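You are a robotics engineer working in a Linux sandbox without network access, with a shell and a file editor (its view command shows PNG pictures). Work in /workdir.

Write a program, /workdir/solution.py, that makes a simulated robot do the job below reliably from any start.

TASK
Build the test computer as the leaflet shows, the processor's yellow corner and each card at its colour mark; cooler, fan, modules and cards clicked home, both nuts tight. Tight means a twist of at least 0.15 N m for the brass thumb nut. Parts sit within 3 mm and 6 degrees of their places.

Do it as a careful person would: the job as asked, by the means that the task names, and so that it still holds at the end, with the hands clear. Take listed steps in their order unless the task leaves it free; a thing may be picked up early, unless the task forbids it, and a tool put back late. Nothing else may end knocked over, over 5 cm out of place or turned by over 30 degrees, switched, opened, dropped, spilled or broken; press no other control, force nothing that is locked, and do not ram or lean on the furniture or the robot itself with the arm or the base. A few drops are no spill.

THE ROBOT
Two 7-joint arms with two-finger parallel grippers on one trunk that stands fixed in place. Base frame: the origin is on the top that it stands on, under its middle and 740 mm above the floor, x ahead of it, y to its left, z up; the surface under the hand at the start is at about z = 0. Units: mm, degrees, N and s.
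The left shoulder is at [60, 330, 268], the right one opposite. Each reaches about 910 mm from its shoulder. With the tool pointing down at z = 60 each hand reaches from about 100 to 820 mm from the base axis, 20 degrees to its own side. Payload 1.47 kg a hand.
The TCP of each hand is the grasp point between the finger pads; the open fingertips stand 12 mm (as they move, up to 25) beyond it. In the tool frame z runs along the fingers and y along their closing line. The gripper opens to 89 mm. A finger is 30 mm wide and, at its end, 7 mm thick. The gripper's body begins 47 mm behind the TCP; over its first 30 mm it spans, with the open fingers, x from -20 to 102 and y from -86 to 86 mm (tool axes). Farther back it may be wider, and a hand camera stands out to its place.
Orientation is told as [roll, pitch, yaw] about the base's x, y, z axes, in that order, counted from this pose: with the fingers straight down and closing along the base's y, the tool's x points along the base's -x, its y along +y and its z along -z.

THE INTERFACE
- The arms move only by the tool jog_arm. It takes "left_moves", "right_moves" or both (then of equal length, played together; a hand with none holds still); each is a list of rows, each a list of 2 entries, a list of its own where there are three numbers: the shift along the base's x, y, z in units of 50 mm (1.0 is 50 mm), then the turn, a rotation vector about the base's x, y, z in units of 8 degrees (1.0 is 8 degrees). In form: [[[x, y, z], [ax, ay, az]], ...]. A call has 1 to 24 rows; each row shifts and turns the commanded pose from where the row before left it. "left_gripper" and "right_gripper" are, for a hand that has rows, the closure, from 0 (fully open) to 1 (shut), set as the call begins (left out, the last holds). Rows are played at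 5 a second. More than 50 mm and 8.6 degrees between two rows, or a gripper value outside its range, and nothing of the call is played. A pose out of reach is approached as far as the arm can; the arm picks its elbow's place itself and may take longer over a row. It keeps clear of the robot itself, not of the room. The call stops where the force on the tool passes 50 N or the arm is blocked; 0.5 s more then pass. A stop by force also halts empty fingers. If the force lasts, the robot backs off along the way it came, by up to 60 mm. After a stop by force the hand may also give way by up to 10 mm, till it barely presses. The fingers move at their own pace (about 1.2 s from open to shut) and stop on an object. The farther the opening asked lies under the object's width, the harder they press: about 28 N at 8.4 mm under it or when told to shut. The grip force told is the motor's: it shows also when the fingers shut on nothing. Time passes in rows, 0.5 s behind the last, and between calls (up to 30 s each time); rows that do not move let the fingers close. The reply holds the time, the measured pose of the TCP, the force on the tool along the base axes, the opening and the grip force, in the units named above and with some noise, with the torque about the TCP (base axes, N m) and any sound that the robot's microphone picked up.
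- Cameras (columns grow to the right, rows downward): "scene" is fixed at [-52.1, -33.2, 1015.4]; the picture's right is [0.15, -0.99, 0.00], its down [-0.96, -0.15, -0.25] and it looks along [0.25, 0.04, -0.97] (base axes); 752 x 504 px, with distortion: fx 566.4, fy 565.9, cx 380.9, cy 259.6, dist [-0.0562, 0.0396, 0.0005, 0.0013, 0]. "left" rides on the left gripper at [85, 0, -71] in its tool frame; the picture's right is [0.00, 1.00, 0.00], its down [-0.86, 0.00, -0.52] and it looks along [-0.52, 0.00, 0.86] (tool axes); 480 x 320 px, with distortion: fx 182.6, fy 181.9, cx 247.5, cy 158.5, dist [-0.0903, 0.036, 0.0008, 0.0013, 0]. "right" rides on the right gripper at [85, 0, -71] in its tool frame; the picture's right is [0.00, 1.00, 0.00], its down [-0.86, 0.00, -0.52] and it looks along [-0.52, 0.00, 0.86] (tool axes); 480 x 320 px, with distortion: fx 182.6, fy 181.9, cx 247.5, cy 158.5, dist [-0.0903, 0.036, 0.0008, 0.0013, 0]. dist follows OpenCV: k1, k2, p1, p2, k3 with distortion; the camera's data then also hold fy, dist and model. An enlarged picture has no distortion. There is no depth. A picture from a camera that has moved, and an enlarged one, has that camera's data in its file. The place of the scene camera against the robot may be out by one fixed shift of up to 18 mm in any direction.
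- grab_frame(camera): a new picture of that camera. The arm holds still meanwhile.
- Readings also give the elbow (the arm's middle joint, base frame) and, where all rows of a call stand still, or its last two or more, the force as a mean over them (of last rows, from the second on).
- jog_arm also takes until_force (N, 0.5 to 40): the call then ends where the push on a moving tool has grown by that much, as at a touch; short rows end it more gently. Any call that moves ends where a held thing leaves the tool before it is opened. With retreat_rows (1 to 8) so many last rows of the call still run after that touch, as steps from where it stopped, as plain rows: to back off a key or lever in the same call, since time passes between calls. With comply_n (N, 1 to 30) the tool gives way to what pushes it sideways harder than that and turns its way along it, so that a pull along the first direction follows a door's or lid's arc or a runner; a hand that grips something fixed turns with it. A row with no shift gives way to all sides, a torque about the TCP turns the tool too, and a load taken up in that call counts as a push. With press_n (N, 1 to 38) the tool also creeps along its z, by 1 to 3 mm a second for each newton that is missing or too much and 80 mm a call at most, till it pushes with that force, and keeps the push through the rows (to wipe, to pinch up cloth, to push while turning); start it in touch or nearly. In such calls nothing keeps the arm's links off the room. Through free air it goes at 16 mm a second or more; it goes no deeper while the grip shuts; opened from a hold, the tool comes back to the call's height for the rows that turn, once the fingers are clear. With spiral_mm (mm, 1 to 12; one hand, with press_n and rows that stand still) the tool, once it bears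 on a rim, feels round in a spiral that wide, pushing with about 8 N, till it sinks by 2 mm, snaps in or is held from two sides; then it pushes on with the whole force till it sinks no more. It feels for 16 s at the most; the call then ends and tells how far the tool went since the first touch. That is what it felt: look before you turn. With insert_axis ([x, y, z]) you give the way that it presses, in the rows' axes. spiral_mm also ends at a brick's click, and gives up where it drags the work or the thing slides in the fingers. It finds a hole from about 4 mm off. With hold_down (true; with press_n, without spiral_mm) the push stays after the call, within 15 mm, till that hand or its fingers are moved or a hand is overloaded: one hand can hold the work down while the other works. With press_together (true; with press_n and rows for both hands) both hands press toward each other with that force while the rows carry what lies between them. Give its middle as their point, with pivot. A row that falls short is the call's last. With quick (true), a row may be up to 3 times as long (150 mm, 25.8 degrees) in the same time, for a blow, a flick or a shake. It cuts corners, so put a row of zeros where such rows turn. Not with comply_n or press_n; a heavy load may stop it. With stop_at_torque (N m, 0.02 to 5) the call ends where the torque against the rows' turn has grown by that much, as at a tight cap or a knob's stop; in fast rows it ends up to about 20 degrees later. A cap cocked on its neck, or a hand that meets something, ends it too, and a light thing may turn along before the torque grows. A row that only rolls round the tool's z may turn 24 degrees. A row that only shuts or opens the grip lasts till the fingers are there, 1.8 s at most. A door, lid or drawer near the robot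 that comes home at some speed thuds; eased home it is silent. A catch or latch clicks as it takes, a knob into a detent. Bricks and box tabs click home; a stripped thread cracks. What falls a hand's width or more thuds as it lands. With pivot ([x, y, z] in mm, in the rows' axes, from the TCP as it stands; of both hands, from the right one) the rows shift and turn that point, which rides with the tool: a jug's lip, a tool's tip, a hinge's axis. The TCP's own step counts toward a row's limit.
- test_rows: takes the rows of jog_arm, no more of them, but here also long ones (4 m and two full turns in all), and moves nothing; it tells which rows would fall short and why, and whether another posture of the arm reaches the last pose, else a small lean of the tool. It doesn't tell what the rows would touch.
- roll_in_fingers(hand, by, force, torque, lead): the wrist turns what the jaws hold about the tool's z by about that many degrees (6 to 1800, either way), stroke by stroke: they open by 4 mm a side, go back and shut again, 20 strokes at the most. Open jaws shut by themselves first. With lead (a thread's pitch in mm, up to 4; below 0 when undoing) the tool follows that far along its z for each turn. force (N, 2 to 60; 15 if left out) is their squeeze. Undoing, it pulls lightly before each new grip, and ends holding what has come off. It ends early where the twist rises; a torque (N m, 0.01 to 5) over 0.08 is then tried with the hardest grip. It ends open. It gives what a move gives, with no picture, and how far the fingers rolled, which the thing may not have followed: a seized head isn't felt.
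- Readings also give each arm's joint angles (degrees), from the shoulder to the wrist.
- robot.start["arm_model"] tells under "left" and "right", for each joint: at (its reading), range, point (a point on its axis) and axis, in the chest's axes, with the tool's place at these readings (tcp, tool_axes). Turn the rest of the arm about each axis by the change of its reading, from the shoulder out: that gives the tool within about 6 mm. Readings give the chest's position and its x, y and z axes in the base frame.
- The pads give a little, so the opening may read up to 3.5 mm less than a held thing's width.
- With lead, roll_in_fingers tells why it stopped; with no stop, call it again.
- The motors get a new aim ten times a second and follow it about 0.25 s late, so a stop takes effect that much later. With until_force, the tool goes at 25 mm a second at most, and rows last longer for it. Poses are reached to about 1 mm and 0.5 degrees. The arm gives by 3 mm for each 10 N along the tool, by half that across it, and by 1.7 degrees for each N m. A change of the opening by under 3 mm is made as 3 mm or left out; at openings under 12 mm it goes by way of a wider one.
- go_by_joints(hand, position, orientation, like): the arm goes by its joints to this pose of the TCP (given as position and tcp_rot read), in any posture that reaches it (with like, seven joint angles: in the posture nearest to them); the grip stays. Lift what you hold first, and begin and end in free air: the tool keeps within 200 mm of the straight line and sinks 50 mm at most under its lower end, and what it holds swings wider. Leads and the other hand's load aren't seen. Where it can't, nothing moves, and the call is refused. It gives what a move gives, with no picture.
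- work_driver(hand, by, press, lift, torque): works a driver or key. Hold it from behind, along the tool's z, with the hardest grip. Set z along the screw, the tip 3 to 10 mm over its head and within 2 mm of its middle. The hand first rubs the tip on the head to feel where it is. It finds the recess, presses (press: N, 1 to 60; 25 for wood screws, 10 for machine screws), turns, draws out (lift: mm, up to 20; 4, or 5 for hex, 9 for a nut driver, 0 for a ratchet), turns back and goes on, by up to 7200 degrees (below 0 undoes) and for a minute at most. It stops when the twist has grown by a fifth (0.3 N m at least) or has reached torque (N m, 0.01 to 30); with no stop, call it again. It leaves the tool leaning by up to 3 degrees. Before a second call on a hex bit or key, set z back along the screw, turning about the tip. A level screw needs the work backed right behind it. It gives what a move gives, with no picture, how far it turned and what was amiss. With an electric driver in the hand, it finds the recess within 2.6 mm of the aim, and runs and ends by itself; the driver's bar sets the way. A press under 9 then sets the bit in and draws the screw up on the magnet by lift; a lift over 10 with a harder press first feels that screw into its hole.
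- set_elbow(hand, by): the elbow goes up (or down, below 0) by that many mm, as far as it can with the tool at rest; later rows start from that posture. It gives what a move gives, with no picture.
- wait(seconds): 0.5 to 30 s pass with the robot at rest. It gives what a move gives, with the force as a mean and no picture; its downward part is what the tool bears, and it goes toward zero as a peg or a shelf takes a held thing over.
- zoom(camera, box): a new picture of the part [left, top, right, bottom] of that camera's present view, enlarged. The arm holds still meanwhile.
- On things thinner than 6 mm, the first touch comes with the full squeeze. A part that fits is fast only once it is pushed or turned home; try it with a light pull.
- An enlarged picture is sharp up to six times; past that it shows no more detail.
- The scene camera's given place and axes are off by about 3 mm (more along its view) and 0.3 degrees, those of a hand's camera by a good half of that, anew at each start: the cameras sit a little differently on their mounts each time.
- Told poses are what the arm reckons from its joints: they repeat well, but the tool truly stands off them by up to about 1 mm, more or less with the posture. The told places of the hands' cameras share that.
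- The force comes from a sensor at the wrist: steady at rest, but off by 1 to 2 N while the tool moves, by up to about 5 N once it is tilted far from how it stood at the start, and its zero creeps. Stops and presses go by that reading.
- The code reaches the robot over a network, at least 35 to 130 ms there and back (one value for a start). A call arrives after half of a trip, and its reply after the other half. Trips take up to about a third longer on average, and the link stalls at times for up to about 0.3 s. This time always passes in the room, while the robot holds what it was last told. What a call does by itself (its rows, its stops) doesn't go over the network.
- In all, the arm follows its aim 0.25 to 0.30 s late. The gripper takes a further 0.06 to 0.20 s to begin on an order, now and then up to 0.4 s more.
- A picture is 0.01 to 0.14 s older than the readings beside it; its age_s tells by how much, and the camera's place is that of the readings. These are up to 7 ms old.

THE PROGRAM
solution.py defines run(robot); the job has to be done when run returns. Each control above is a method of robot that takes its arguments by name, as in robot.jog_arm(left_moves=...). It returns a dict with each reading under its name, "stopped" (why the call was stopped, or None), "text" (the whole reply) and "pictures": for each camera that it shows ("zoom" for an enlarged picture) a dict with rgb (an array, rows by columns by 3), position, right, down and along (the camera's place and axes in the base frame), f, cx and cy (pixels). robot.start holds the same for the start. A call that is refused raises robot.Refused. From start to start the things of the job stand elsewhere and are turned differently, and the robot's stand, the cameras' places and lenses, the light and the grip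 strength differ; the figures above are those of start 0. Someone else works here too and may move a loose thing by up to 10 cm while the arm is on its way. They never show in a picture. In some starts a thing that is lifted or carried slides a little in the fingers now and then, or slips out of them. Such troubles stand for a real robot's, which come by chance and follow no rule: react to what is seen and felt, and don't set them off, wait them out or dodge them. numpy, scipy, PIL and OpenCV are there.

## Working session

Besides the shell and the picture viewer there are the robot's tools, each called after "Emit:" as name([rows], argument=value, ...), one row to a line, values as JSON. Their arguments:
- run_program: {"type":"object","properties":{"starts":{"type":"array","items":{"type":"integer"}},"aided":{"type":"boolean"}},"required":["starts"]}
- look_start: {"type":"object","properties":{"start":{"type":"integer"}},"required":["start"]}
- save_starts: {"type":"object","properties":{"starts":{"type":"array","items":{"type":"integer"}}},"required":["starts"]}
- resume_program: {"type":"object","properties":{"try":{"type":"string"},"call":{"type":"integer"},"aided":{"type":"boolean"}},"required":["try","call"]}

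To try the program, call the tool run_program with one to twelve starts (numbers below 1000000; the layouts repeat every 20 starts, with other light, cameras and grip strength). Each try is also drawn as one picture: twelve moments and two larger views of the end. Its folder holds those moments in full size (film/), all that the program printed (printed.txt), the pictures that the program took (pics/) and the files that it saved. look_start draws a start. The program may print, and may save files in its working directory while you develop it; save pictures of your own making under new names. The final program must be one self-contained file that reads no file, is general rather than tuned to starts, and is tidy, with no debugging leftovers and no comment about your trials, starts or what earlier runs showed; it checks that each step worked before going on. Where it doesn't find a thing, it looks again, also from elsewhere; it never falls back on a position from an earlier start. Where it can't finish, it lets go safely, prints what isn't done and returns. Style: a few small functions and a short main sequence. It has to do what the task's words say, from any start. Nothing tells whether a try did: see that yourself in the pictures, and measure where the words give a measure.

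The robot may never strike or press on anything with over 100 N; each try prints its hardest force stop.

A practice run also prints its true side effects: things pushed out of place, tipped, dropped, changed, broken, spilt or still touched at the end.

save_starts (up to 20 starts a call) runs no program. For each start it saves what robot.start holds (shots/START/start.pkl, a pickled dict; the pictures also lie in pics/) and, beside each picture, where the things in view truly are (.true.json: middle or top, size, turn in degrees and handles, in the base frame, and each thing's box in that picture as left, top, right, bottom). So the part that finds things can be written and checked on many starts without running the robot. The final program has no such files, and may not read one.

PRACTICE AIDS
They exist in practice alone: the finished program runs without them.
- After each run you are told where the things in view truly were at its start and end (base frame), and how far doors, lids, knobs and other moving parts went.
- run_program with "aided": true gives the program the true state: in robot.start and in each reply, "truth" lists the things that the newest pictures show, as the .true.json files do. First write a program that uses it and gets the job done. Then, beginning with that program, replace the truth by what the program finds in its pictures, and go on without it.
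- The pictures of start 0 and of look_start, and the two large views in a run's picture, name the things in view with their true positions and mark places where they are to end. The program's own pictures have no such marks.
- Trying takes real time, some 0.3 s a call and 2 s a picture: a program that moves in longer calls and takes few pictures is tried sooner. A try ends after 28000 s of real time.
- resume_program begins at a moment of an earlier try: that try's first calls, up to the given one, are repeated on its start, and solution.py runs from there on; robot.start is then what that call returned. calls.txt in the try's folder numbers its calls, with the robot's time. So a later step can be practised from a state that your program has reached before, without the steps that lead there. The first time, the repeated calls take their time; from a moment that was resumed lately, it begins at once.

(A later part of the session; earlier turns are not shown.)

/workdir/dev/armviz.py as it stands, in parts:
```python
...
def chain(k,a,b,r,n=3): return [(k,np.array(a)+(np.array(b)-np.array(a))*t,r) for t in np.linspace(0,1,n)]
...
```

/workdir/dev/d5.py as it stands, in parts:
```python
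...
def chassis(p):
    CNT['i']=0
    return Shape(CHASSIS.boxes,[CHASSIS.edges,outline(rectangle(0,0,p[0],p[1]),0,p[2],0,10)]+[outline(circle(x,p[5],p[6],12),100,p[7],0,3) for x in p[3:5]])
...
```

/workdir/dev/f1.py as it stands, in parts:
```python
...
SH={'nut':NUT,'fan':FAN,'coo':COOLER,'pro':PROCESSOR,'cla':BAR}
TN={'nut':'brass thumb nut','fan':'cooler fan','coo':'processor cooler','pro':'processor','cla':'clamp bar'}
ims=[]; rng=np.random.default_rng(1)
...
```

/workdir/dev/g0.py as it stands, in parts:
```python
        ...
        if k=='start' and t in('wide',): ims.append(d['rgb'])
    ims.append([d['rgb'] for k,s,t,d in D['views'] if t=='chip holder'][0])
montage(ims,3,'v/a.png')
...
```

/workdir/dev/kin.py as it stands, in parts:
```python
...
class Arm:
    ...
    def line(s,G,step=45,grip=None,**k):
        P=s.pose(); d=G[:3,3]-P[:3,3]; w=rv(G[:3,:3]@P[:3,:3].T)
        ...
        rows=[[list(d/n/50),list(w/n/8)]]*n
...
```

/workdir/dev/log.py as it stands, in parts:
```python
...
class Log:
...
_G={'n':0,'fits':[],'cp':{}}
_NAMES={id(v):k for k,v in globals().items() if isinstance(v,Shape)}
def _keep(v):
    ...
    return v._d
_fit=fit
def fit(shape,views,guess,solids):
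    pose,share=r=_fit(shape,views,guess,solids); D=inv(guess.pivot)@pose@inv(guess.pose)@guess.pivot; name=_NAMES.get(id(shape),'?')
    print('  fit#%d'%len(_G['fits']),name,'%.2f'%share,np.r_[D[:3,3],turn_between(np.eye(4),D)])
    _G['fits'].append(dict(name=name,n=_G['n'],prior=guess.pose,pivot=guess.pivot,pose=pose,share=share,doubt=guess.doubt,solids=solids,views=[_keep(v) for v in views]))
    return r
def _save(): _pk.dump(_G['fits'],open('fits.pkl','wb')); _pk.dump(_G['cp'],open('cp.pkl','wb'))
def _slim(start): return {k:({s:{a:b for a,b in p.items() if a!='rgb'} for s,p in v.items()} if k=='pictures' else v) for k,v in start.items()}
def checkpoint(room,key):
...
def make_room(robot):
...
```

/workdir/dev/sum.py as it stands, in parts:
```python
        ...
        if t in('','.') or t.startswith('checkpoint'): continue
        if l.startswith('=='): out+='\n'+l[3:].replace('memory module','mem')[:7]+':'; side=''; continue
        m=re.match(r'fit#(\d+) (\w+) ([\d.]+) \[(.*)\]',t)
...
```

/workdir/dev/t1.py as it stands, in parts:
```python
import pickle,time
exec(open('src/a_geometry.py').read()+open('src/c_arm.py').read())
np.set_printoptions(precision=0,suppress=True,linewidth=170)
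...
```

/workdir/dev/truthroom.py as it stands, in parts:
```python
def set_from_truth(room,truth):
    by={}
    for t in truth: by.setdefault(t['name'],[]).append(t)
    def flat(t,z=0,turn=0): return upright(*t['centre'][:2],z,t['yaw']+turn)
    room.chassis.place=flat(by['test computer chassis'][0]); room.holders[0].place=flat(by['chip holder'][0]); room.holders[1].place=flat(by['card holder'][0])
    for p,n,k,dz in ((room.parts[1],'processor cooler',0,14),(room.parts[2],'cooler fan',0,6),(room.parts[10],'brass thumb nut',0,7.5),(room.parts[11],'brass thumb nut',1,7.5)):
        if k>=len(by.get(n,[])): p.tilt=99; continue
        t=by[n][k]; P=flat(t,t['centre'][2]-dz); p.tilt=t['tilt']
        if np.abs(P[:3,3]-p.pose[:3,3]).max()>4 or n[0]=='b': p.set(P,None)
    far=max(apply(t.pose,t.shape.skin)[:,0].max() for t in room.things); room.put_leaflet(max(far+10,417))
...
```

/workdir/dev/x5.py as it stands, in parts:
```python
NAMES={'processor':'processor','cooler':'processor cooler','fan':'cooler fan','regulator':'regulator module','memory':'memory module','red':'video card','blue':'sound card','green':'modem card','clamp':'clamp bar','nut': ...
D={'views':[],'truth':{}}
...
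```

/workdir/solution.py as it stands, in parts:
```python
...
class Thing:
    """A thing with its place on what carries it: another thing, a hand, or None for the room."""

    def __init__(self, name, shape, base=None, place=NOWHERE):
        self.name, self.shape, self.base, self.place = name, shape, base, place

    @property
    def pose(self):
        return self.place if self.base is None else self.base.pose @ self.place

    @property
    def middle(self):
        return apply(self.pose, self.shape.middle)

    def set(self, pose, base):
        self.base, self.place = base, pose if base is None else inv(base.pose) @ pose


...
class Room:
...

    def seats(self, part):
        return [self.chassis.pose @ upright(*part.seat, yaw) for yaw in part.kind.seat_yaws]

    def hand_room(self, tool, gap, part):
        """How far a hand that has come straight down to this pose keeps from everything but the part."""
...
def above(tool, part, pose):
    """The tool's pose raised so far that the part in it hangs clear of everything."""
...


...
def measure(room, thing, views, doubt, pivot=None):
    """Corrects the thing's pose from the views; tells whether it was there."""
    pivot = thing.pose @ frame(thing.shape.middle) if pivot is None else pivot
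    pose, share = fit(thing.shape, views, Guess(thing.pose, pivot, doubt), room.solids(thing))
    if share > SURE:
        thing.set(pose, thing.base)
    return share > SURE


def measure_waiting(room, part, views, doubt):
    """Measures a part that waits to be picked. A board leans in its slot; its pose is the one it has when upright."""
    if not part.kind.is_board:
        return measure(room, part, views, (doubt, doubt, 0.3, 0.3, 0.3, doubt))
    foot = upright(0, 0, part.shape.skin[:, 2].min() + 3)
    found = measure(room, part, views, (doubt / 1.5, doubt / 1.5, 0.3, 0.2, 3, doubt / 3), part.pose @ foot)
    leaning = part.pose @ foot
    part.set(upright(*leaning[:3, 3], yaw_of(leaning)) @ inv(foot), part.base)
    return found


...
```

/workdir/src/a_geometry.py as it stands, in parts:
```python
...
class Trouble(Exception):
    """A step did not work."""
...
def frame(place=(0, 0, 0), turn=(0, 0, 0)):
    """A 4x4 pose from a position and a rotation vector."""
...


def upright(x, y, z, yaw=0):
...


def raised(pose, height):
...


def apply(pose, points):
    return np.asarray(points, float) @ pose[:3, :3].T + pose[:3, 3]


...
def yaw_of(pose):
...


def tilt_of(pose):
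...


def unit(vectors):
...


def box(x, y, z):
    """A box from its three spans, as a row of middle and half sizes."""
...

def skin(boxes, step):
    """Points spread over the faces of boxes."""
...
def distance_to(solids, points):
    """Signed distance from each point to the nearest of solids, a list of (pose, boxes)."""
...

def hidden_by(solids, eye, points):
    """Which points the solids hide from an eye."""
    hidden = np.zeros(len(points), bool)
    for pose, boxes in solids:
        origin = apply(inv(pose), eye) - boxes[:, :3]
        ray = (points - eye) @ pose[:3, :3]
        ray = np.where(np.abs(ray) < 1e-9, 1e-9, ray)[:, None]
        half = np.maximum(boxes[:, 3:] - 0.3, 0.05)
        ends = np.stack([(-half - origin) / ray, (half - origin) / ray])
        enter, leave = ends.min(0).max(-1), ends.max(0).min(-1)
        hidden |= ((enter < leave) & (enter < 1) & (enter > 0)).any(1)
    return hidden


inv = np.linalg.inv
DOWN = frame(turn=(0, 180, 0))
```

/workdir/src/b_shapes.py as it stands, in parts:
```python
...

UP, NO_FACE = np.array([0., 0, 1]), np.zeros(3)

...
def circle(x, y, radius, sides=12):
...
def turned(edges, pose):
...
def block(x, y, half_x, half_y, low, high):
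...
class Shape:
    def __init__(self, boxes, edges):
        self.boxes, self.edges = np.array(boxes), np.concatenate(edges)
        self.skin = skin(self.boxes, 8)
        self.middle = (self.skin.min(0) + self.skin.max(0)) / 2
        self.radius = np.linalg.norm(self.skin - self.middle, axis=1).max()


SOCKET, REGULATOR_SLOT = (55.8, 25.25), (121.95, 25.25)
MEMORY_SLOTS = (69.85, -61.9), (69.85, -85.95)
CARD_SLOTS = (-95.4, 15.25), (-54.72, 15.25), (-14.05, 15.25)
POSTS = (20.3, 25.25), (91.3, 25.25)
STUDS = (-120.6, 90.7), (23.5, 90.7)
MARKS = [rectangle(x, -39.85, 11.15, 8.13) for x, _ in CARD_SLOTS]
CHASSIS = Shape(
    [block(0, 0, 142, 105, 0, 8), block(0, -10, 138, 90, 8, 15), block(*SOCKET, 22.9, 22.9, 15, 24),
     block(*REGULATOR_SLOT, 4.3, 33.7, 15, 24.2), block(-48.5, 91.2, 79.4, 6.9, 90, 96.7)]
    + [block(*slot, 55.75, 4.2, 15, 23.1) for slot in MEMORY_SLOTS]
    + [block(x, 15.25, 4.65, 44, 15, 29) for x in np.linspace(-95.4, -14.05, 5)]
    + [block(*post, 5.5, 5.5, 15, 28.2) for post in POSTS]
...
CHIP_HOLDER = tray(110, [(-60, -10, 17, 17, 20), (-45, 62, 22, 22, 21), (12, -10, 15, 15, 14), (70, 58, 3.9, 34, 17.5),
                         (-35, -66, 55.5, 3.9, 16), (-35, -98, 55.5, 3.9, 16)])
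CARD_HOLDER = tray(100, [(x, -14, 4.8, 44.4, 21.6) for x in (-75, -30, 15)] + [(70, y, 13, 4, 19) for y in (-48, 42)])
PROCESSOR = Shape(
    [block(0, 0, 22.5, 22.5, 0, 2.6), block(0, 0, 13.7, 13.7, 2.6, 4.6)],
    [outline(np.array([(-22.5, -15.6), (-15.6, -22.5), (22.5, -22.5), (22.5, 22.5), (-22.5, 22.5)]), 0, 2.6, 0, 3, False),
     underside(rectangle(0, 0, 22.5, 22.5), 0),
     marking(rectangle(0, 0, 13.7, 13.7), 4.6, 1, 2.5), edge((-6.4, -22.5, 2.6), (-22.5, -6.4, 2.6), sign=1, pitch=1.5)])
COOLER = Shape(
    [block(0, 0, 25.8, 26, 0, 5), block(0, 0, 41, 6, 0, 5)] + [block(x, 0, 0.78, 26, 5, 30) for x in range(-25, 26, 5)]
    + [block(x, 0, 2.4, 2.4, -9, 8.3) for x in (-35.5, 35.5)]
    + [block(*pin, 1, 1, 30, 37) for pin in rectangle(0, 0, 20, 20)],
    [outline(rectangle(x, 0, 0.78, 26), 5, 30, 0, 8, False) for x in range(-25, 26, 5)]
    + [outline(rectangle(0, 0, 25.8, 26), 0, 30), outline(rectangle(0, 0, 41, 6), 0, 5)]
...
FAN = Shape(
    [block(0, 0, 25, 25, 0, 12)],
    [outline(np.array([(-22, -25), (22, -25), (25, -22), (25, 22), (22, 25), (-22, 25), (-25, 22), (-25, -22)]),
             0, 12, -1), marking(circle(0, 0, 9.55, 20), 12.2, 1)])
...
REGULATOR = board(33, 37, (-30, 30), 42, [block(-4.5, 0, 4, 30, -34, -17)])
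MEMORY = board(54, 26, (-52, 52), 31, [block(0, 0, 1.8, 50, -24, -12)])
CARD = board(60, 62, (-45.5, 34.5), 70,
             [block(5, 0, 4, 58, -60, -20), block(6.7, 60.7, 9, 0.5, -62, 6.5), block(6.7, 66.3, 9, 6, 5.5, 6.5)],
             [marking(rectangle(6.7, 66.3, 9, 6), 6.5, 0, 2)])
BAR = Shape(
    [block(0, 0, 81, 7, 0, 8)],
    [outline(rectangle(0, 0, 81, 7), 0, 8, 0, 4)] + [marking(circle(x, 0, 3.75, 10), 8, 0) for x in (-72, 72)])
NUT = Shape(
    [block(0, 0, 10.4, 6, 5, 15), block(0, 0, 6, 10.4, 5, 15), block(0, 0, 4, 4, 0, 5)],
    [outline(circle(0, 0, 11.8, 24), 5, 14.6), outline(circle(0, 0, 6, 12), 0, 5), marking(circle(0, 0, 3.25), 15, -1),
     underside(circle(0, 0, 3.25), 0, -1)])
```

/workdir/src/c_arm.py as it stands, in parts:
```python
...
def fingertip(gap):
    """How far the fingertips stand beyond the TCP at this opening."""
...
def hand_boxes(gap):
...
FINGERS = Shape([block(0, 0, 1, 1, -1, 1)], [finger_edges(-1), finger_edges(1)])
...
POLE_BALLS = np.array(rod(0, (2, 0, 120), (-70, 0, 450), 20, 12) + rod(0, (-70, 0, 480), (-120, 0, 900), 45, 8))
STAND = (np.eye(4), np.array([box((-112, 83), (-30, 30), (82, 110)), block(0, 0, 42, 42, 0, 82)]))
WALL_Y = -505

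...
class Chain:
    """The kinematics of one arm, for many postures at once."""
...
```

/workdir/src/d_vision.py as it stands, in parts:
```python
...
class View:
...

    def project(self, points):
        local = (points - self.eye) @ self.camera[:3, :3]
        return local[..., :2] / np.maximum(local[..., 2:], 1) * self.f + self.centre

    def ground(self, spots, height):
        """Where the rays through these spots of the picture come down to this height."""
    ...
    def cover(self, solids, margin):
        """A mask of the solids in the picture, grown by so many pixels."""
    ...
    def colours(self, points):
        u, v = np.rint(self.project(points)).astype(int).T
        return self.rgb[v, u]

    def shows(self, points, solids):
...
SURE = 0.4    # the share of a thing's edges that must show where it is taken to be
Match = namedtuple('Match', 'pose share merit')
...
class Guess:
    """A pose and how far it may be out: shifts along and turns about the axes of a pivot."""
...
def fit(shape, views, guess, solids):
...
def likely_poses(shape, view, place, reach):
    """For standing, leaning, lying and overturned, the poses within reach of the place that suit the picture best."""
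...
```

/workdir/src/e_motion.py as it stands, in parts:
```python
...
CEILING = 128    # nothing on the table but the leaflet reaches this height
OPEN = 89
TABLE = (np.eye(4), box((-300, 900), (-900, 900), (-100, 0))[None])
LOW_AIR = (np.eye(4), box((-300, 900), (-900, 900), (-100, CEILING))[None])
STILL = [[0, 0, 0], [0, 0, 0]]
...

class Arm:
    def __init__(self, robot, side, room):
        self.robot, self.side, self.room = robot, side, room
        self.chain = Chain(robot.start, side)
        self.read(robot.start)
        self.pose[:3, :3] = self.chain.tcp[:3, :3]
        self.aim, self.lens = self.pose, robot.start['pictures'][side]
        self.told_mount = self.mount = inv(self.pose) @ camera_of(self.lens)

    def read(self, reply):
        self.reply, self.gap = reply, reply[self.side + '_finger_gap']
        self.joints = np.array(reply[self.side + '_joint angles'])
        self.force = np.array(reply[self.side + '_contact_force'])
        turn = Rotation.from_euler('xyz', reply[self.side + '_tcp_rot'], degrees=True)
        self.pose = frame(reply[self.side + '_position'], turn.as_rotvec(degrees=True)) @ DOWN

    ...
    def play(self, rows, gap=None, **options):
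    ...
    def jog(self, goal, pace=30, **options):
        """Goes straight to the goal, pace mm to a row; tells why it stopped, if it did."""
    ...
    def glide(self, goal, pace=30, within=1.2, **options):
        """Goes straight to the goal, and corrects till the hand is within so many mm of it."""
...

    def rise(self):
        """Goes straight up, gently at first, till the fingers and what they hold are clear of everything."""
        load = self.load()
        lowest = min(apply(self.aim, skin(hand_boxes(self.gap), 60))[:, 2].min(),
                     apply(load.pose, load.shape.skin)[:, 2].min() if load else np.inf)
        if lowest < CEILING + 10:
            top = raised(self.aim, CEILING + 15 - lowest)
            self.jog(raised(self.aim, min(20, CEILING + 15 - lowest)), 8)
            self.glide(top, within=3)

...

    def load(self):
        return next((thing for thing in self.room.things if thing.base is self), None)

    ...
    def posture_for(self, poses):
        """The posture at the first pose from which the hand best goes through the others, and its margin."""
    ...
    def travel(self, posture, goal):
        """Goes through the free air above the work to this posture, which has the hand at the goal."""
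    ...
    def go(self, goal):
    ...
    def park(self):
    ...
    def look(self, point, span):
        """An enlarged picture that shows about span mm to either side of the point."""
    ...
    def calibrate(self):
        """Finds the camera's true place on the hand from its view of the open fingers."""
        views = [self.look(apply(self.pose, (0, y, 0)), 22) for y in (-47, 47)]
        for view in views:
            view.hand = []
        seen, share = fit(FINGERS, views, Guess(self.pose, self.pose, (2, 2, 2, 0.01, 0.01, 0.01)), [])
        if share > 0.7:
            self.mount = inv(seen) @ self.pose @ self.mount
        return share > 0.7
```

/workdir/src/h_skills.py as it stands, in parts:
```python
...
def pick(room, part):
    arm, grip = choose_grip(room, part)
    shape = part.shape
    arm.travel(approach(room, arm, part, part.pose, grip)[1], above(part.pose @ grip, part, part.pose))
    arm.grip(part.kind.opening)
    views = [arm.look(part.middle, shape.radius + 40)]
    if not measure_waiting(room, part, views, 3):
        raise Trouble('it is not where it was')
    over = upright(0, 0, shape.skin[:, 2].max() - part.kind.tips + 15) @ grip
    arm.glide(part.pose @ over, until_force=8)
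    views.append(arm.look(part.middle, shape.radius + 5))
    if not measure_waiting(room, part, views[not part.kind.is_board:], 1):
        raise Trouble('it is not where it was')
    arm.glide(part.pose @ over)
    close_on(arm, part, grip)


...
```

```bash
cd /workdir && cut -c1-330 runs/033_start45/printed.txt | head -40
```

```text
  #1 656s rol l {'by': 100, 'force': 15, 'torque': 0.25, 'lead': 1} p[379.7, 203.3, 148.4] r[0.1, -0.1, 171.7] F[-0.2, 0.0, 0.2] g35.7/0 [27, -18, -6, 149, -2, 49, 15] heard: thud | fingers rolled: 100.0 | strokes: 2
  #2 658s jog l  p[379.3, 203.5, 148.1] r[-0.2, 0.0, -88.5] F[-0.4, 0.3, -0.1] g35.7/0  
   T [-0.05, -0.06, 0.0] 109.7
  #3 661s rol l {'by': 150, 'force': 15, 'torque': 0.25, 'lead': 1} p[379.3, 203.5, 148.0] r[-0.2, 0.0, -88.5] F[-0.5, 0.4, 0.0] g0.0/23 [12, -18, 10, 149, 4, 49, 110] fingers rolled: 0.0 | strokes: 0 | stopped: the jaws are shut, and hold nothing
  #4 663s jog l  p[379.0, 203.4, 147.4] r[0.2, 0.0, 20.6] F[0.3, 0.5, -0.3] g0.0/23  left hand out of reach, approached as far as the arm can: row 8 (row 8: the arm would meet the robot's body; short by 0.0 mm and 11.0 degrees)
   T [-0.08, 0.04, 0.01] 175.2
  #5 665s rol l {'by': 300, 'force': 15, 'torque': 0.25, 'lead': 1} p[379.1, 203.3, 148.0] r[0.1, 0.0, 20.5] F[0.3, 0.2, -0.3] g0.0/23 [-59, -65, 70, 144, 59, 81, 175] fingers rolled: 0.0 | strokes: 0 | stopped: the jaws are shut, and hold nothing
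  #6 667s rol l {'by': 300, 'force': 15, 'torque': 0.25, 'lead': 1} p[379.1, 203.3, 148.0] r[0.1, 0.0, 20.5] F[0.1, 0.3, -0.3] g0.0/23 [-59, -65, 70, 144, 59, 81, 175] fingers rolled: 0.0 | strokes: 0 | stopped: the jaws are shut, and hold nothing
  #7 668s jog l  p[379.1, 203.3, 148.0] r[0.1, 0.0, 20.5] F[0.1, 0.2, -0.3] g0.0/22  
   T [-0.03, 0.0, 0.0] 175.2
  #8 670s jog l {'gripper': 0.64} p[379.0, 203.2, 147.9] r[0.1, 0.0, 20.8] F[0.2, 0.2, 0.2] g31.8/0  left hand out of reach, approached as far as the arm can: row 1 (row 1: the arm would meet the robot's body; short by 0.0 mm and 20.0 degrees)
   T [-0.05, 0.02, 0.01] 175.5
  #9 674s jog l {'gripper': 1, 'torque': 0.2} p[379.2, 203.1, 148.1] r[0.0, 0.2, -79.3] F[-0.2, 0.5, -0.1] g0.0/23  
   T [-0.09, -0.04, 0.01] 86.0
  #10 676s jog l {'gripper': 0.64} p[379.2, 203.1, 148.0] r[0.0, 0.2, -79.3] F[-0.1, 0.6, -0.1] g31.8/0  
   T [-0.11, -0.03, 0.0] 86.0
  #11 678s jog l {'gripper': 0.64} p[379.1, 202.8, 148.2] r[0.0, 0.1, 20.8] F[-0.4, 0.5, 0.1] g31.8/0  
   T [-0.08, -0.06, 0.0] 175.3
  #12 683s jog l {'gripper': 1, 'torque': 0.2} p[379.1, 203.4, 147.9] r[0.0, 0.1, -79.2] F[-0.3, 0.1, 0.1] g0.0/22  
   T [-0.02, -0.06, 0.0] 85.8
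  #13 685s jog l {'gripper': 0.64} p[379.1, 203.3, 147.9] r[0.0, 0.1, -79.2] F[-0.3, 0.1, 0.1] g31.8/0  
   T [-0.02, -0.05, 0.01] 85.8
  #14 687s jog l {'gripper': 0.64} p[379.5, 203.2, 148.0] r[0.1, -0.1, 20.6] F[-0.3, 0.7, -0.1] g31.8/0  
   T [-0.11, -0.05, 0.0] 175.2
  #15 692s jog l {'gripper': 1, 'torque': 0.2} p[379.4, 203.3, 148.4] r[-0.1, 0.0, -79.1] F[-0.2, 0.2, -0.1] g0.0/23  
   T [-0.04, -0.03, 0.0] 86.1
  #16 694s jog l {'gripper': 0.64} p[379.4, 203.3, 148.3] r[-0.1, 0.0, -79.1] F[-0.1, 0.3, -0.1] g31.8/0  
   T [-0.04, -0.03, 0.0] 86.1
                                                                                                                                                                                                                                                                                                                                          
```

```bash
cd /workdir
python3 - <<'E'
import re
p='src/b_shapes.py'; s=open(p).read()
s=s.replace("""        self.skin = skin(self.boxes, 8)
""","""        self.skin = skin(self.boxes, 8)
        self.hull = np.r_[self.skin, self.edges[:, :3]]
""")
open(p,'w').write(s)
p='src/c_arm.py'; s=open(p).read()
s=s.replace("""STAND = (np.eye(4), np.array([box((-112, 83), (-30, 30), (82, 110)), block(0, 0, 42, 42, 0, 82)]))
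""","""STAND = (np.eye(4), np.array([box((-112, 75), (-27, 27), (82, 106)), block(0, 0, 42, 42, 0, 82)]))
COLUMNS = [(upright(60, y, 0, yaw), np.array([block(0, 0, 60, 25, 0, 12), block(0, 0, 48, 20, 0, 300)]))
           for y in (-330, 330) for yaw in (0, 45, 90, 135)]
""")
open(p,'w').write(s)
p='src/a_geometry.py'; s=open(p).read()
s=s.replace('''def hidden_by(''','''def near(solids, point, reach):
    """Those boxes of the solids that come within reach of the point."""
    kept = [(pose, boxes[(np.abs(apply(inv(pose), point) - boxes[:, :3]) - boxes[:, 3:]).max(1) < reach])
            for pose, boxes in solids]
    return [solid for solid in kept if len(solid[1])]


def hidden_by(''')
s=s.replace('''def apply(pose, points):''','''def backed(tool, distance):
    """The tool drawn back, as nearly upward as the plane of its pads allows."""
    return frame(distance * unit(UP - tool[2, 1] * tool[:3, 1])) @ tool


def apply(pose, points):''')
s=s.replace('''inv = np.linalg.inv
DOWN = frame(turn=(0, 180, 0))
''','''inv = np.linalg.inv
UP, DOWN = np.array([0., 0, 1]), frame(turn=(0, 180, 0))    # a direction, and the tool's pose as it points down
''')
open(p,'w').write(s.rstrip('\n')+'\n')
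p='src/b_shapes.py'; s=open(p).read()
s=s.replace("UP, NO_FACE = np.array([0., 0, 1]), np.zeros(3)","NO_FACE = np.zeros(3)")
open(p,'w').write('\n\n'+s.strip('\n')+'\n')
for p in ('src/c_arm.py','src/d_vision.py'):
    s=open(p).read(); open(p,'w').write('\n\n'+s.strip('\n')+'\n')

p='src/e_motion.py'; s=open(p).read()
s=s.replace("""        self.chain = Chain(robot.start, side)
""","""        self.chain, self.sounds = Chain(robot.start, side), ''
""")
s=s.replace("""        self.reply, self.gap = reply, reply[self.side + '_finger_gap']
""","""        self.reply, self.gap = reply, reply[self.side + '_finger_gap']
        self.sounds += ''.join(line for line in reply['text'].splitlines() if line.startswith('heard'))
""")
a=s.index("    def rise(self):"); b=s.index("    def load(self):")
s=s[:a]+'''    def spin(self, centre, angle, pace, sink=0, **options):
        """Sets the grip if asked, then turns about an upright axis, pace degrees to a row, sinking by so many mm."""
        count = int(np.ceil(abs(angle) / pace))
        rows = [STILL] * 3 + [[[0, 0, -sink / count / 50], [0, 0, angle / count / 8]]] * count + [STILL] * 2
        stopped = self.play(rows, pivot=list(centre - self.aim[:3, 3]), **options)
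        self.aim = self.pose if stopped else upright(*(centre - sink * UP), angle) @ frame(-centre) @ self.aim
        return stopped

    def rise(self):
        """Goes straight up, gently at first, till the fingers and what they hold are clear of everything."""
        top = above(self.aim, self.load(), self.load() and self.load().place)
        if top[2, 3] > self.aim[2, 3] + 5:
            self.jog(backed(self.aim, min(20, top[2, 3] - self.aim[2, 3])), 6)
            self.glide(frame(self.aim[:3, 3] * (1, 1, 0) - top[:3, 3] * (1, 1, 0)) @ top, within=3)

    def grip(self, gap):
        self.play([STILL] * int(4 + abs(gap - self.gap) / 12), gap)

    def bear_down(self, force, floor, rock=0):
        """Pushes down, ever harder up to this force, till a click is heard or the hand is at the floor.

        The hand rocks by so many mm along its x. The push slants toward the shoulder, since the loaded arm bends
        away from it, and gives way to what pushes it sideways. It ends early if the hand skids. The push stays.
        """
        start, unloaded, push = self.pose[:3, 3], self.force, np.zeros(3)
        inward = unit((self.chain.points[0] - start) * (1, 1, 0))
        swing = np.diff(np.sin(np.linspace(0, 2 * np.pi, 9)))[:, None] * rock * unit(self.pose[:3, 0] * (1, 1, 0))
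        while push[2] < force and self.pose[2, 3] > floor and not self.clicked():
            shift = 3 * (0.4 * inward - UP) + 0.35 * push * (1, 1, 0)
            stopped = self.play([[list(row / 50), [0, 0, 0]] for row in shift / 8 + swing] + [STILL] * 2)
            self.aim, push = self.pose if stopped else frame(shift) @ self.aim, self.force - unloaded
            if stopped or np.linalg.norm((self.pose[:3, 3] - start)[:2]) > 4:
                return

    def ease(self):
        """Takes the strain off the hand where it stands."""
        self.jog(self.pose, 3)

    def clicked(self):
        return max(self.sounds.rfind('snap'), self.sounds.rfind('click')) > self.sounds.rfind('pop')

'''+s[b:]
s=s.replace("""        seen, share = fit(FINGERS""","""        seen, share, _ = fit(FINGERS""")
s=s.replace('''class Arm:
''','''def above(tool, part=None, place=None):
    """The tool's pose at the height where it, and a part at this place in it, hang clear of everything."""
    points = np.r_[skin(hand_boxes(18), 200), apply(place, part.shape.skin) if part else np.zeros((0, 3))]
    return raised(tool, CEILING + 15 - apply(tool, points)[:, 2].min())


class Arm:
''')
open(p,'w').write(s)
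E
cat > src/f_room.py <<'E'


# ---------------------------------------------------------------- the things of the job

NOWHERE = upright(0, 0, -2000)
STROKE = 120    # how far the wrist turns a nut at a time


class Thing:
    """A thing with its place on what carries it: another thing, a hand, or None for the room."""

    def __init__(self, name, shape, base=None, place=NOWHERE):
        self.name, self.shape, self.base, self.place = name, shape, base, place

    @property
    def pose(self):
        return self.place if self.base is None else self.base.pose @ self.place

    @property
    def middle(self):
        return apply(self.pose, self.shape.middle)

    @property
    def found(self):
        return self.pose[2, 3] > -1000

    def set(self, pose, base):
        self.base, self.place = base, pose if base is None else inv(base.pose) @ pose


@dataclass
class Kind:
    shape: Shape
    width: float        # between the fingers
    tips: tuple         # heights on the part for the fingertips, the firmest first
    grip_yaws: tuple
    pitch: int          # how far the hand may lean about its closing line
    seat_yaws: tuple    # the turns in which it fits
    entry: float        # from first touching its seat to home
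    force: float = 0    # the most that it may take to click home

    def __post_init__(self):
        self.is_board = self.width < 4
        self.opening = self.width + (17 if self.shape is CARD else 10)

    def grips(self):
        """The tool's poses in which the part can be fitted, each after its worth."""
        for tips, yaw, pitch in itertools.product(self.tips, self.grip_yaws, range(-self.pitch, self.pitch + 1, 10)):
            pads = upright(0, 0, tips + 13 * abs(np.sin(np.radians(pitch))), yaw) @ DOWN @ frame(turn=(0, pitch, 0))
            yield 80 - 0.5 * abs(pitch) - 20 * self.tips.index(tips), pads @ frame((0, 0, -fingertip(self.width)))


KINDS = {'processor': Kind(PROCESSOR, 45, (-2.5, -0.5), (0, 180), 0, (0,), 6),
         'cooler': Kind(COOLER, 52, (3, 12), (0, 180), 20, (0, 180), 9, 30),
         'fan': Kind(FAN, 50, (1.5, 5), (0, 90, 180, 270), 20, (0, 90, 180, 270), 7.5, 30),
         'regulator': Kind(REGULATOR, 1.6, (-16, -9), (90, 270), 30, (0,), 7, 22),
         'memory module': Kind(MEMORY, 3.6, (-22, -17), (90, 270), 30, (-90, 90), 6, 22),
         'card': Kind(CARD, 1.6, (-19, -12), (90, 270), 30, (0,), 9, 22),
         'clamp bar': Kind(BAR, 14, (1,), (0, 180), 20, (0, 180), 19.5),
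         'nut': Kind(NUT, 24, (1, 5.5), range(0, 360, 30), 0, range(0, 360, 30), 12)}


class Part(Thing):
    def __init__(self, kind, seat, holder=None, home=NOWHERE):
        super().__init__(kind, KINDS[kind].shape, holder, home)
        self.kind, self.seat, self.done, self.last_seen = KINDS[kind], seat, False, None

    def lose(self):
        self.last_seen = self.middle if self.found else self.last_seen
        self.set(NOWHERE, None)


class Room:
    def __init__(self, robot):
        self.robot, self.chassis = robot, Thing('chassis', CHASSIS)
        chips, cards = self.holders = Thing('chip holder', CHIP_HOLDER), Thing('card holder', CARD_HOLDER)
        self.parts = [
            Part('processor', (*SOCKET, 24), chips, upright(-60, -10, 20)),
            Part('cooler', (*SOCKET, 28.5), chips, upright(-45, 62, 21)),
            Part('fan', (*SOCKET, 58.3), chips, upright(12, -10, 14)),
            Part('regulator', (*REGULATOR_SLOT, 59), chips, upright(70, 58, 54)),
            *(Part('memory module', (*slot, 48), chips, upright(-35, y, 43.3, -90))
              for slot, y in zip(MEMORY_SLOTS, (-66, -98))),
            *(Part('card', seat, cards, upright(x, -8.5, 84.3)) for seat, x in zip(CARD_SEATS, (-75, -30, 15))),
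            Part('clamp bar', (*np.mean(STUDS, 0), 98.5), cards, upright(70, -3, 19, 90)),
            *(Part('nut', (*stud, 106.5)) for stud in STUDS)]
        self.things = [self.chassis, *self.holders, *self.parts]
        self.arms = [Arm(robot, side, self) for side in ('right', 'left')]
        self.marks, self.before = {}, {}    # the card seat for each colour; each hand's last wide view
        self.put_leaflet(420, 0)

    def put_leaflet(self, front, yaw):
        self.leaflet = upright(front, 0, 0, yaw) @ frame(turn=(0, 26, 0)), box((0, 200), (-330, 420), (0, 300))[None]

    def other(self, arm):
        return self.arms[arm is self.arms[0]]

    def solids(self, *without):
        return [(thing.pose, thing.shape.boxes) for thing in self.things if thing.found and thing not in without]

    def seats(self, part):
        return [self.chassis.pose @ upright(*part.seat, yaw) for yaw in part.kind.seat_yaws]

    def hand_room(self, tool, gap, part):
        """How far a hand that has come down to this pose keeps from everything but the part."""
        boxes, way = hand_boxes(gap), [backed(tool, distance) for distance in (0, 15, 30, 50)]
        points = np.concatenate([apply(pose, skin(boxes, 12)) for pose in way[::2]])
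        others = np.concatenate([apply(thing.pose, thing.shape.skin) for thing in self.things if thing is not part])
        others = others[(np.linalg.norm(others - tool[:3, 3], axis=1) < 170) & (others[:, 2] > points[:, 2].min() - 8)]
        solids = near(self.solids(part) + [TABLE, STAND, self.leaflet], tool[:3, 3], 200)
        return min(distance_to(solids, points).min(), distance_to([(pose, boxes) for pose in way], others).min(initial=99))


def approach(room, arm, part, pose, grip, turns=()):
    """How much room the arm has to hold the part at this pose, and to turn it so; and the posture to come from."""
    tool = pose @ grip
    way = [above(backed(tool, 50), part, inv(grip)), backed(tool, 50), tool]
    posture, margin = arm.posture_for(way + [pose @ upright(0, 0, 0, turn) @ grip for turn in turns])
    if margin > TOO_TIGHT:
        margin = min(margin, 5 + 10 * room.hand_room(tool, part.kind.width + 10, part))
    return margin, posture


def best_seat(room, arm, part, grip):
    """The room that the arm has at the seat, the posture to come from, and the part's pose on the chassis."""
    best = -1e4, None, None
    for yaw in part.kind.seat_yaws:
        seat, turns = upright(*part.seat, yaw), (-STROKE / 2, -STROKE) if part.shape is NUT else ()
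        margin, posture = approach(room, arm, part, room.chassis.pose @ seat, grip, turns)
        best = max(best, (margin, posture, seat), key=lambda choice: choice[0])
        if margin > 30:
            break
    return best
E
python3 - <<'E'
p='/workdir/src/b_shapes.py'; s=open(p).read()
s=s.replace("""POSTS = (20.3""","""CARD_SEATS = [(x, 20.75, 90.5) for x, _ in CARD_SLOTS]
POSTS = (20.3""")
open(p,'w').write(s)
p='/workdir/src/e_motion.py'; s=open(p).read()
s=s.replace("""OPEN = 89
""","""OPEN = 89
TOO_TIGHT = -4   # the least margin that an arm can work with
""")
open(p,'w').write(s)
p='/workdir/src/f_room.py'; s=open(p).read()
s=s.replace('''    def seats(self, part):
        return [self.chassis.pose @ upright(*part.seat, yaw) for yaw in part.kind.seat_yaws]

''','')
open(p,'w').write(s)
E
cat > src/g_finding.py <<'E'


# ---------------------------------------------------------------- finding the things

MAP = np.dstack(np.mgrid[0:620:4, -600:600:4]).astype(float)    # places on the table
GREEN, BLUE = (100, 175), (185, 230)                            # hues


def measure(room, thing, views, doubt, pivot=None):
    """Corrects the thing's pose from the views; tells whether it was there."""
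    pivot = frame(thing.middle) if pivot is None else pivot
    match = fit(thing.shape, views, Guess(thing.pose, pivot, doubt), room.solids(thing))
    if match.share > SURE:
        thing.set(match.pose, thing.base)
    return match.share > SURE


def measure_waiting(room, part, views, doubt):
    """Measures a part that waits to be picked. A board leans in its slot; its pose is the one it has when upright."""
    if not part.kind.is_board or part.base is None:
        return measure(room, part, views, (doubt, doubt, 0.3, 0.3, 0.3, doubt))
    foot = upright(0, 0, part.shape.skin[:, 2].min() + 3)
    found = measure(room, part, views, (doubt / 1.5, doubt / 1.5, 0.3, 0.2, 3, doubt / 3), part.pose @ foot)
    leaning = part.pose @ foot
    part.set(upright(*leaning[:3, 3], yaw_of(leaning)) @ inv(foot), part.base)
    return found


def overlook(room):
    """Parks the arms and takes a wide view from each."""
    for arm in sorted(room.arms, key=lambda arm: arm.pose[1, 3] * arm.chain.mirror):
        arm.park()
    return {arm: arm.look((300, -170 * arm.chain.mirror, 0), 290) for arm in room.arms}


def nearest_first(room, point):
    return sorted(room.arms, key=lambda arm: np.linalg.norm(arm.pose[:3, 3] - point))


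def balanced(view):
    """The view's picture without its colour cast, taking the table for grey."""
    return (view.rgb * 128 / np.median(view.rgb, (0, 1))).astype(np.float32)


def has_hue(rgb, hues):
    hue, saturation, _ = cv2.split(cv2.cvtColor(rgb, cv2.COLOR_RGB2HSV))
    return (hues[0] < hue) & (hue < hues[1]) & (saturation > 0.15)


def mapped(view, picture, height):
    """A picture of the view laid out on the map, as if all that it shows were at this height."""
    spots = view.project(np.dstack([MAP, np.full(MAP.shape[:2], height)])).astype(np.float32)
    return cv2.remap(picture.astype(np.float32), spots, None, cv2.INTER_LINEAR)


def rectangles(views, hues, plate, count):
    """Poses in which a plate, given as a box, best covers what has these hues."""
    mask = np.max([mapped(view, has_hue(balanced(view), hues), plate[2] + plate[5]) for view in views], 0)
    around, scores = np.dstack(np.mgrid[-180:181:4, -180:181:4]), []
    for yaw in range(0, 180, 3):
        out = (np.abs(around @ upright(0, 0, 0, yaw)[:2, :2]) - plate[3:5]).max(2)
        scores.append(cv2.filter2D(mask, -1, 2. * (out < 0) - (out < 12), borderType=cv2.BORDER_CONSTANT))
    scores = np.array(scores)
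    for _ in range(count):
        turn, *cell = np.unravel_index(scores.argmax(), scores.shape)
        scores[:, np.linalg.norm(MAP - MAP[*cell], axis=2) < 170] = 0
        for quarter in range(4):
            yield upright(*MAP[*cell], 0, 3 * turn + 90 * quarter) @ frame(-plate[:3] * (1, 1, 0))


def locate(room, thing, wide):
    """Finds the chassis or a holder, where it was or else by its colour; gives the view that shows it."""
    def check(doubt):
        view = nearest_first(room, thing.middle)[0].look(thing.pose[:3, 3], 170)
        return measure(room, thing, [view], doubt) and measure(room, thing, [view], (1, 1, 0.3, 0.1, 0.1, 0.5))

    if thing.found and check((3, 3, 0.3, 0.1, 0.1, 1.5)):
        return
    loaded = Shape(thing.shape.boxes, [thing.shape.edges] + [
        turned(part.shape.edges[::3], part.place) for part in room.parts if part.base is thing])
    plate = (GREEN, CHASSIS.boxes[1], 1) if thing is room.chassis else (BLUE, thing.shape.boxes[0], 2)
    matches = [fit(loaded, [wide[nearest_first(room, pose[:3, 3])[0]]], Guess(pose, pose, (6, 6, 0.3, 0.1, 0.1, 3)), [])
               for pose in rectangles(wide.values(), *plate)]
    thing.place = max(matches, key=lambda match: match.share).pose
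    if not check((3, 3, 0.3, 0.1, 0.1, 1.5)):
        thing.place = NOWHERE
        raise Trouble(f'the {thing.name} is not to be seen')


def sharp(view):
    """Where the view has clear edges."""
    smooth = np.log(cv2.GaussianBlur(balanced(view), (0, 0), 0.8) + 20)
    return cv2.morphologyEx(smooth, cv2.MORPH_GRADIENT, np.ones((3, 3))).max(2) > 0.2


def locate_leaflet(room, wide):
    """Takes the nearest long edge across the far side of the table for the leaflet's foot."""
    edges = np.max([mapped(view, sharp(view) & ~view.cover(room.solids(), 6), 0) for view in wide.values()], 0)
    points, lines = MAP[(edges > 0.3) & (MAP[..., 0] > 360)], [(600, 0, 0)]
    for yaw in range(-10, 11):
        counts = np.bincount((points @ (1, np.tan(np.radians(yaw))) // 4).astype(int))
        lines += [(4 * k, yaw, counts[k]) for k in np.flatnonzero(counts > 45)[:3]]
    nearest = min(lines)[0]
    room.put_leaflet(*max((line for line in lines if line[0] < nearest + 30), key=lambda line: line[2] - line[0] / 2)[:2])


def main_colour(views, points, solids):
    """Which of red, green and blue (0, 1 or 2) the points show most."""
    colours = np.concatenate([view.colours(points[view.shows(points, solids)]) for view in views])
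    if len(colours) < 3:
        raise Trouble('a colour is not to be seen')
    return np.median(colours - colours.mean(1, keepdims=True), 0).argmax()


def read_marks(room):
    middles = [apply(room.chassis.pose, (*mark.mean(0), 15.5)) for mark in MARKS]
    views = [arm.look(middles[1], 150) for arm in room.arms]
    for view in views:
        seen = fit(CHASSIS, [view], Guess(room.chassis.pose, room.chassis.pose, (3, 3, 0.3, 0.1, 0.1, 0.5)), [])
        view.move(room.chassis.pose @ inv(seen.pose))
    spread = np.c_[np.r_[circle(0, 0, 2), circle(0, 0, 4)], np.zeros(24)]
    marks = {main_colour(views, middle + spread, room.solids()): seat for middle, seat in zip(middles, CARD_SEATS)}
    if len(marks) < 3:
        raise Trouble('the colour marks cannot be told apart')
    room.marks = marks


def changes(view, before):
    """Where the view differs from an earlier one from about the same place."""
    spots = np.dstack(np.meshgrid(*map(np.arange, view.rgb.shape[1::-1])))
    source = before.project(view.ground(spots, 15)).astype(np.float32)
    now, then = (np.log(cv2.GaussianBlur(rgb, (0, 0), 0.7) + 30) for rgb in (
        balanced(view), cv2.remap(balanced(before), source, None, cv2.INTER_LINEAR, borderMode=cv2.BORDER_REPLICATE)))
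    return np.maximum(now - cv2.dilate(then, np.ones((3, 3))), cv2.erode(then, np.ones((3, 3))) - now).max(2) > 0.15


def suspects(room, view, before):
    """Places where the view shows something that is not accounted for."""
    odd = sharp(view) & ~view.cover(room.solids() + COLUMNS + [STAND, room.leaflet], 3)
    for holder in room.holders:
        bare = view.cover([(holder.pose, holder.shape.boxes[:1])], -3) & ~view.cover(room.solids(holder), 3)
        odd |= bare & ~has_hue(cv2.GaussianBlur(balanced(view), (0, 0), 1), BLUE)
    if before:
        odd |= changes(view, before) & view.cover(room.solids(), 3)
    odd = cv2.morphologyEx(odd.astype(np.uint8), cv2.MORPH_CLOSE, np.ones((5, 5)))
    _, _, sizes, middles = cv2.connectedComponentsWithStats(odd)
    places = view.ground(middles[1:][sizes[1:, 4] > 25], 15)
    return [place for place in places if 0 < place[0] < 600 and abs(place[1]) < 520]


def recognise(room, part, views, place):
    """The best match for the part, lying in any way near the place."""
    shape, solids, slack = part.shape, room.solids(part), 1 + part.shape.radius / 15

    def refit(pose, views):
        pivot = frame(apply(pose, shape.middle) - views[0].eye) @ views[0].camera
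        return fit(shape, views, Guess(pose, pivot, (slack, slack, 6, 7, 7, 7)), solids)

    def worth(match):
        return match.merit - 0.2 * abs(match.merit) * (tilt_of(match.pose) > 25 and shape is not NUT)

    matches = sorted((refit(pose, views[:1]) for pose in likely_poses(shape, views[0], place, 12 + 2 * slack)), key=worth)
    return max((refit(match.pose, views) for match in matches[-8:]), key=worth)


def put_at_rest(room, part, pose, view):
    """Takes this for the loose part's pose: on what lies under it, and the right way round of those that look alike."""
    points, away = apply(pose, part.shape.hull), unit(apply(pose, part.shape.middle) - view.eye)
    steps = sorted(np.arange(-12, 12, 0.25), key=abs)
    solids = near(room.solids(part) + [TABLE], points.mean(0), part.shape.radius + 15)
    gaps = np.array([distance_to(solids, points + step * away).min() for step in steps])
    part.set(frame(steps[(np.abs(gaps) + 0.1 * np.abs(steps)).argmin()] * away) @ pose, None)
    if part.shape is NUT:
        part.place = part.pose @ upright(0, 0, 0, np.degrees(np.arctan2(part.pose[2, 1], part.pose[2, 0])))
    if part.shape is BAR and tilt_of(pose) > 90:
        part.place = part.pose @ frame((0, 0, 8), (180, 0, 0))
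    if part.shape is PROCESSOR and tilt_of(pose) < 60:
        part.place = part.pose @ upright(0, 0, 0, 90 * yellow_corner(part, view))


def yellow_corner(part, view):
    """By how many quarter turns the processor's yellow corner is off the one where it is taken to be."""
    patch = np.c_[circle(-17.3, -17.3, 1.2), np.full(12, 2.6)]
    corners = [view.colours(apply(part.pose @ upright(0, 0, 0, 90 * k), patch)) for k in range(4)]
    return np.argmax([np.median(colours[:, 1] - colours[:, 2]) for colours in corners])


def search_from(room, part, wide, before):
    """Looks closer at what these wide views show, the nearest to where the part was first; tells if it is there."""
    last = room.holders[0].middle if part.last_seen is None else part.last_seen
    places = [(arm, place) for arm, view in wide.items() for place in suspects(room, view, before.get(arm))]
    places.sort(key=lambda entry: np.linalg.norm(entry[1] - last) + 0.3 * np.linalg.norm(entry[1] - entry[0].pose[:3, 3]))
    best, seen_in = Match(None, SURE + 0.1, 0), None
    for arm, place in places[:8]:
        view = arm.look(place, max(85, part.shape.radius + 25))
        match = recognise(room, part, [view], place)
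        if match.share > best.share:
            best, seen_in = match, view
        if best.share > 0.65:
            break
    if seen_in:
        put_at_rest(room, part, best.pose, seen_in)
    return part.found


def search_elsewhere(room, part):
    """Looks for the part from other places than where the arms are parked."""
    for arm, (x, y) in itertools.product(room.arms, ((300, 0), (380, -200), (380, 200), (480, -60))):
        try:
            arm.go(upright(x, y * arm.chain.mirror, 420, 180) @ DOWN)
        except Trouble:
            continue
        found = search_from(room, part, {arm: arm.look(arm.pose[:3, 3] * (0.85, 1, 0), 290)}, {})
        arm.park()
        if found:
            return
    raise Trouble('it is not to be seen')


def survey(room):
    """Finds the chassis, the holders, the leaflet and the parts that are still to be fitted."""
    wide = overlook(room)
    for thing in room.chassis, *room.holders:
        locate(room, thing, wide)
    locate_leaflet(room, wide)
    if not room.marks:
        read_marks(room)
    waiting = [part for part in room.parts if not part.done and part.base not in room.arms]
    for part in waiting:
        if not part.found or not any(is_there(room, arm, part) for arm in nearest_first(room, part.middle)):
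            part.lose()
    for part in sorted(waiting, key=lambda part: -part.shape.radius):
        if not part.found:
            search_from(room, part, wide, room.before)


def is_there(room, arm, part):
    view = arm.look(part.middle, max(85, part.shape.radius + 25))
    if not measure_waiting(room, part, [view], 3):
        return False
    if part.shape is PROCESSOR and yellow_corner(part, view):
        put_at_rest(room, part, part.pose, view)
    return True


def inspect(room, part):
    """Finds out from close by just how a loose part lies."""
    def choices():
        for arm, yaw in itertools.product(room.arms, range(0, 360, 45)):
            for back in 30, -40:
                hover = upright(*part.middle[:2], 185 + part.shape.radius, yaw) @ DOWN @ frame((back, 0, 0))
                posture, margin = arm.posture_for([hover @ frame((0, aside, 0)) for aside in (-35, 35)])
                yield min(margin, 20) - abs(arm.pose[1, 3] - hover[1, 3]) / 200 + back / 20, arm, hover, posture

    margin, arm, hover, posture = max(choices(), key=lambda choice: choice[0])
    if margin < 2 * TOO_TIGHT:
        raise Trouble('it is out of reach')
    arm.travel(posture, hover @ frame((0, -35, 0)))
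    arm.grip(OPEN)
    views = [arm.look(part.middle, part.shape.radius + 30)]
    arm.glide(hover @ frame((0, 35, 0)), within=3)
    views.append(arm.look(part.middle, part.shape.radius + 30))
    match = recognise(room, part, views, part.middle)
    if match.share < SURE:
        raise Trouble('it is not where it was')
    put_at_rest(room, part, match.pose, views[0])
    return arm
E
python3 - <<'E'
p='/workdir/src/d_vision.py'; s=open(p).read()
s=s.replace('''    def project(self, points):''','''    def move(self, change):
        self.camera = change @ self.camera
        self.eye = self.camera[:3, 3]

    def project(self, points):''')
s=s.replace('''        u, v = np.rint(self.project(points)).astype(int).T
        return self.rgb[v, u]''','''        u, v = np.rint(self.project(points)).astype(int).clip(0, np.array(self.rgb.shape[1::-1]) - 1).T
        return self.rgb[v, u]''')
open(p,'w').write(s)
p='/workdir/dev/log.py'; s=open(p).read()
s=s.replace("pose,share=r=_fit(shape,views,guess,solids); D=","pose,share,_=r=_fit(shape,views,guess,solids)\n    if _G.get('quiet'): return r\n    D=")
s=s.replace("def _save():",'''def _quiet(f,label):
    def g(*a):
        q=_G.get('quiet'); _G['quiet']=True; t=_tm.process_time()
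        try: r=f(*a)
        finally: _G['quiet']=q
        label(a,r,_tm.process_time()-t); return r
    return g
def _rec(a,m,t):
    room,part,views,place=a
    print('  fit#%d'%len(_G['fits']),_NAMES[id(part.shape)],'%.2f'%m.share,'[0 0 0 0 0 0] rec at',place.round(),'->',apply(m.pose,part.shape.middle),'tilt %.0f yaw %.0f merit %.0f %.0fs'%(tilt_of(m.pose),yaw_of(m.pose),m.merit,t))
    _G['fits'].append(dict(name=_NAMES[id(part.shape)],n=_G['n'],place=place,pose=m.pose,share=m.share,solids=room.solids(part),views=[_keep(v) for v in views]))
recognise=_quiet(recognise,_rec)
def _save():''')
open(p,'w').write(s)
E
cat > dev/x6.py <<'E'
NAMES={'processor':'processor','cooler':'processor cooler','fan':'cooler fan','regulator':'regulator module','memory module':'memory module','card':'card','clamp bar':'clamp bar','nut':'brass thumb nut','chassis':'test computer chassis','chip holder':'chip holder','card holder':'card holder'}
def compare(room,t):
    for th in room.things:
        c=[a for a in t if a['name']==NAMES[th.name] or th.name=='card' and a['name'].endswith(' card')]
        a=min(c,key=lambda a:np.linalg.norm(np.array(a['centre'])-th.middle),default=None)
        if a is None or not th.found: print('CMP',th.name,'found',th.found,'truth',a and a['centre']); continue
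        d=th.middle-a['centre']; dy=(yaw_of(th.pose)-a['yaw']+180)%360-180
        if th in room.things[:3] or th.base is None: print('CMP',th.name,d.round(1),'dyaw %.1f tilt %.0f/%s'%(dy,tilt_of(th.pose),a['tilt']))
    L=[a for a in t if 'leaflet' in a['name']]
    if L: print('CMP leaflet',apply(room.leaflet[0],(0,L[0]['centre'][1],0))[0].round()-L[0]['centre'][0],'%.0f/%.0f'%(yaw_of(room.leaflet[0]),L[0]['yaw']+90),{int(k):CARD_SEATS.index(v) for k,v in room.marks.items()})
_overlook=overlook
def overlook(room):
    w=_overlook(room); _G.setdefault('wide',[]).append({a.side:_keep(v) for a,v in w.items()}); return w
def run(robot):
    robot=Log(robot); t0=_tm.time()
    try:
        room,resumed=make_room(robot)
        print('calib',[arm.calibrate() for arm in room.arms])
        survey(room); checkpoint(room,0)
        t=robot.grab_frame(camera='scene')['truth']; t=t+[a for a in robot.start['truth'] if not any(a['centre']==b['centre'] for b in t)]
        _G['cp']['truth']=t; compare(room,t)
    except Exception: _tb.print_exc()
    _G['cp']['wide']=_G.get('wide'); _save(); print('real',_tm.time()-t0,' '*3000+'.')
E
mv src/h_skills.py dev/old_h_skills.txt; python3 dev/build.py dev/log.py dev/x6.py && python3 -c "import solution"
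```

```text
1268 lines
```

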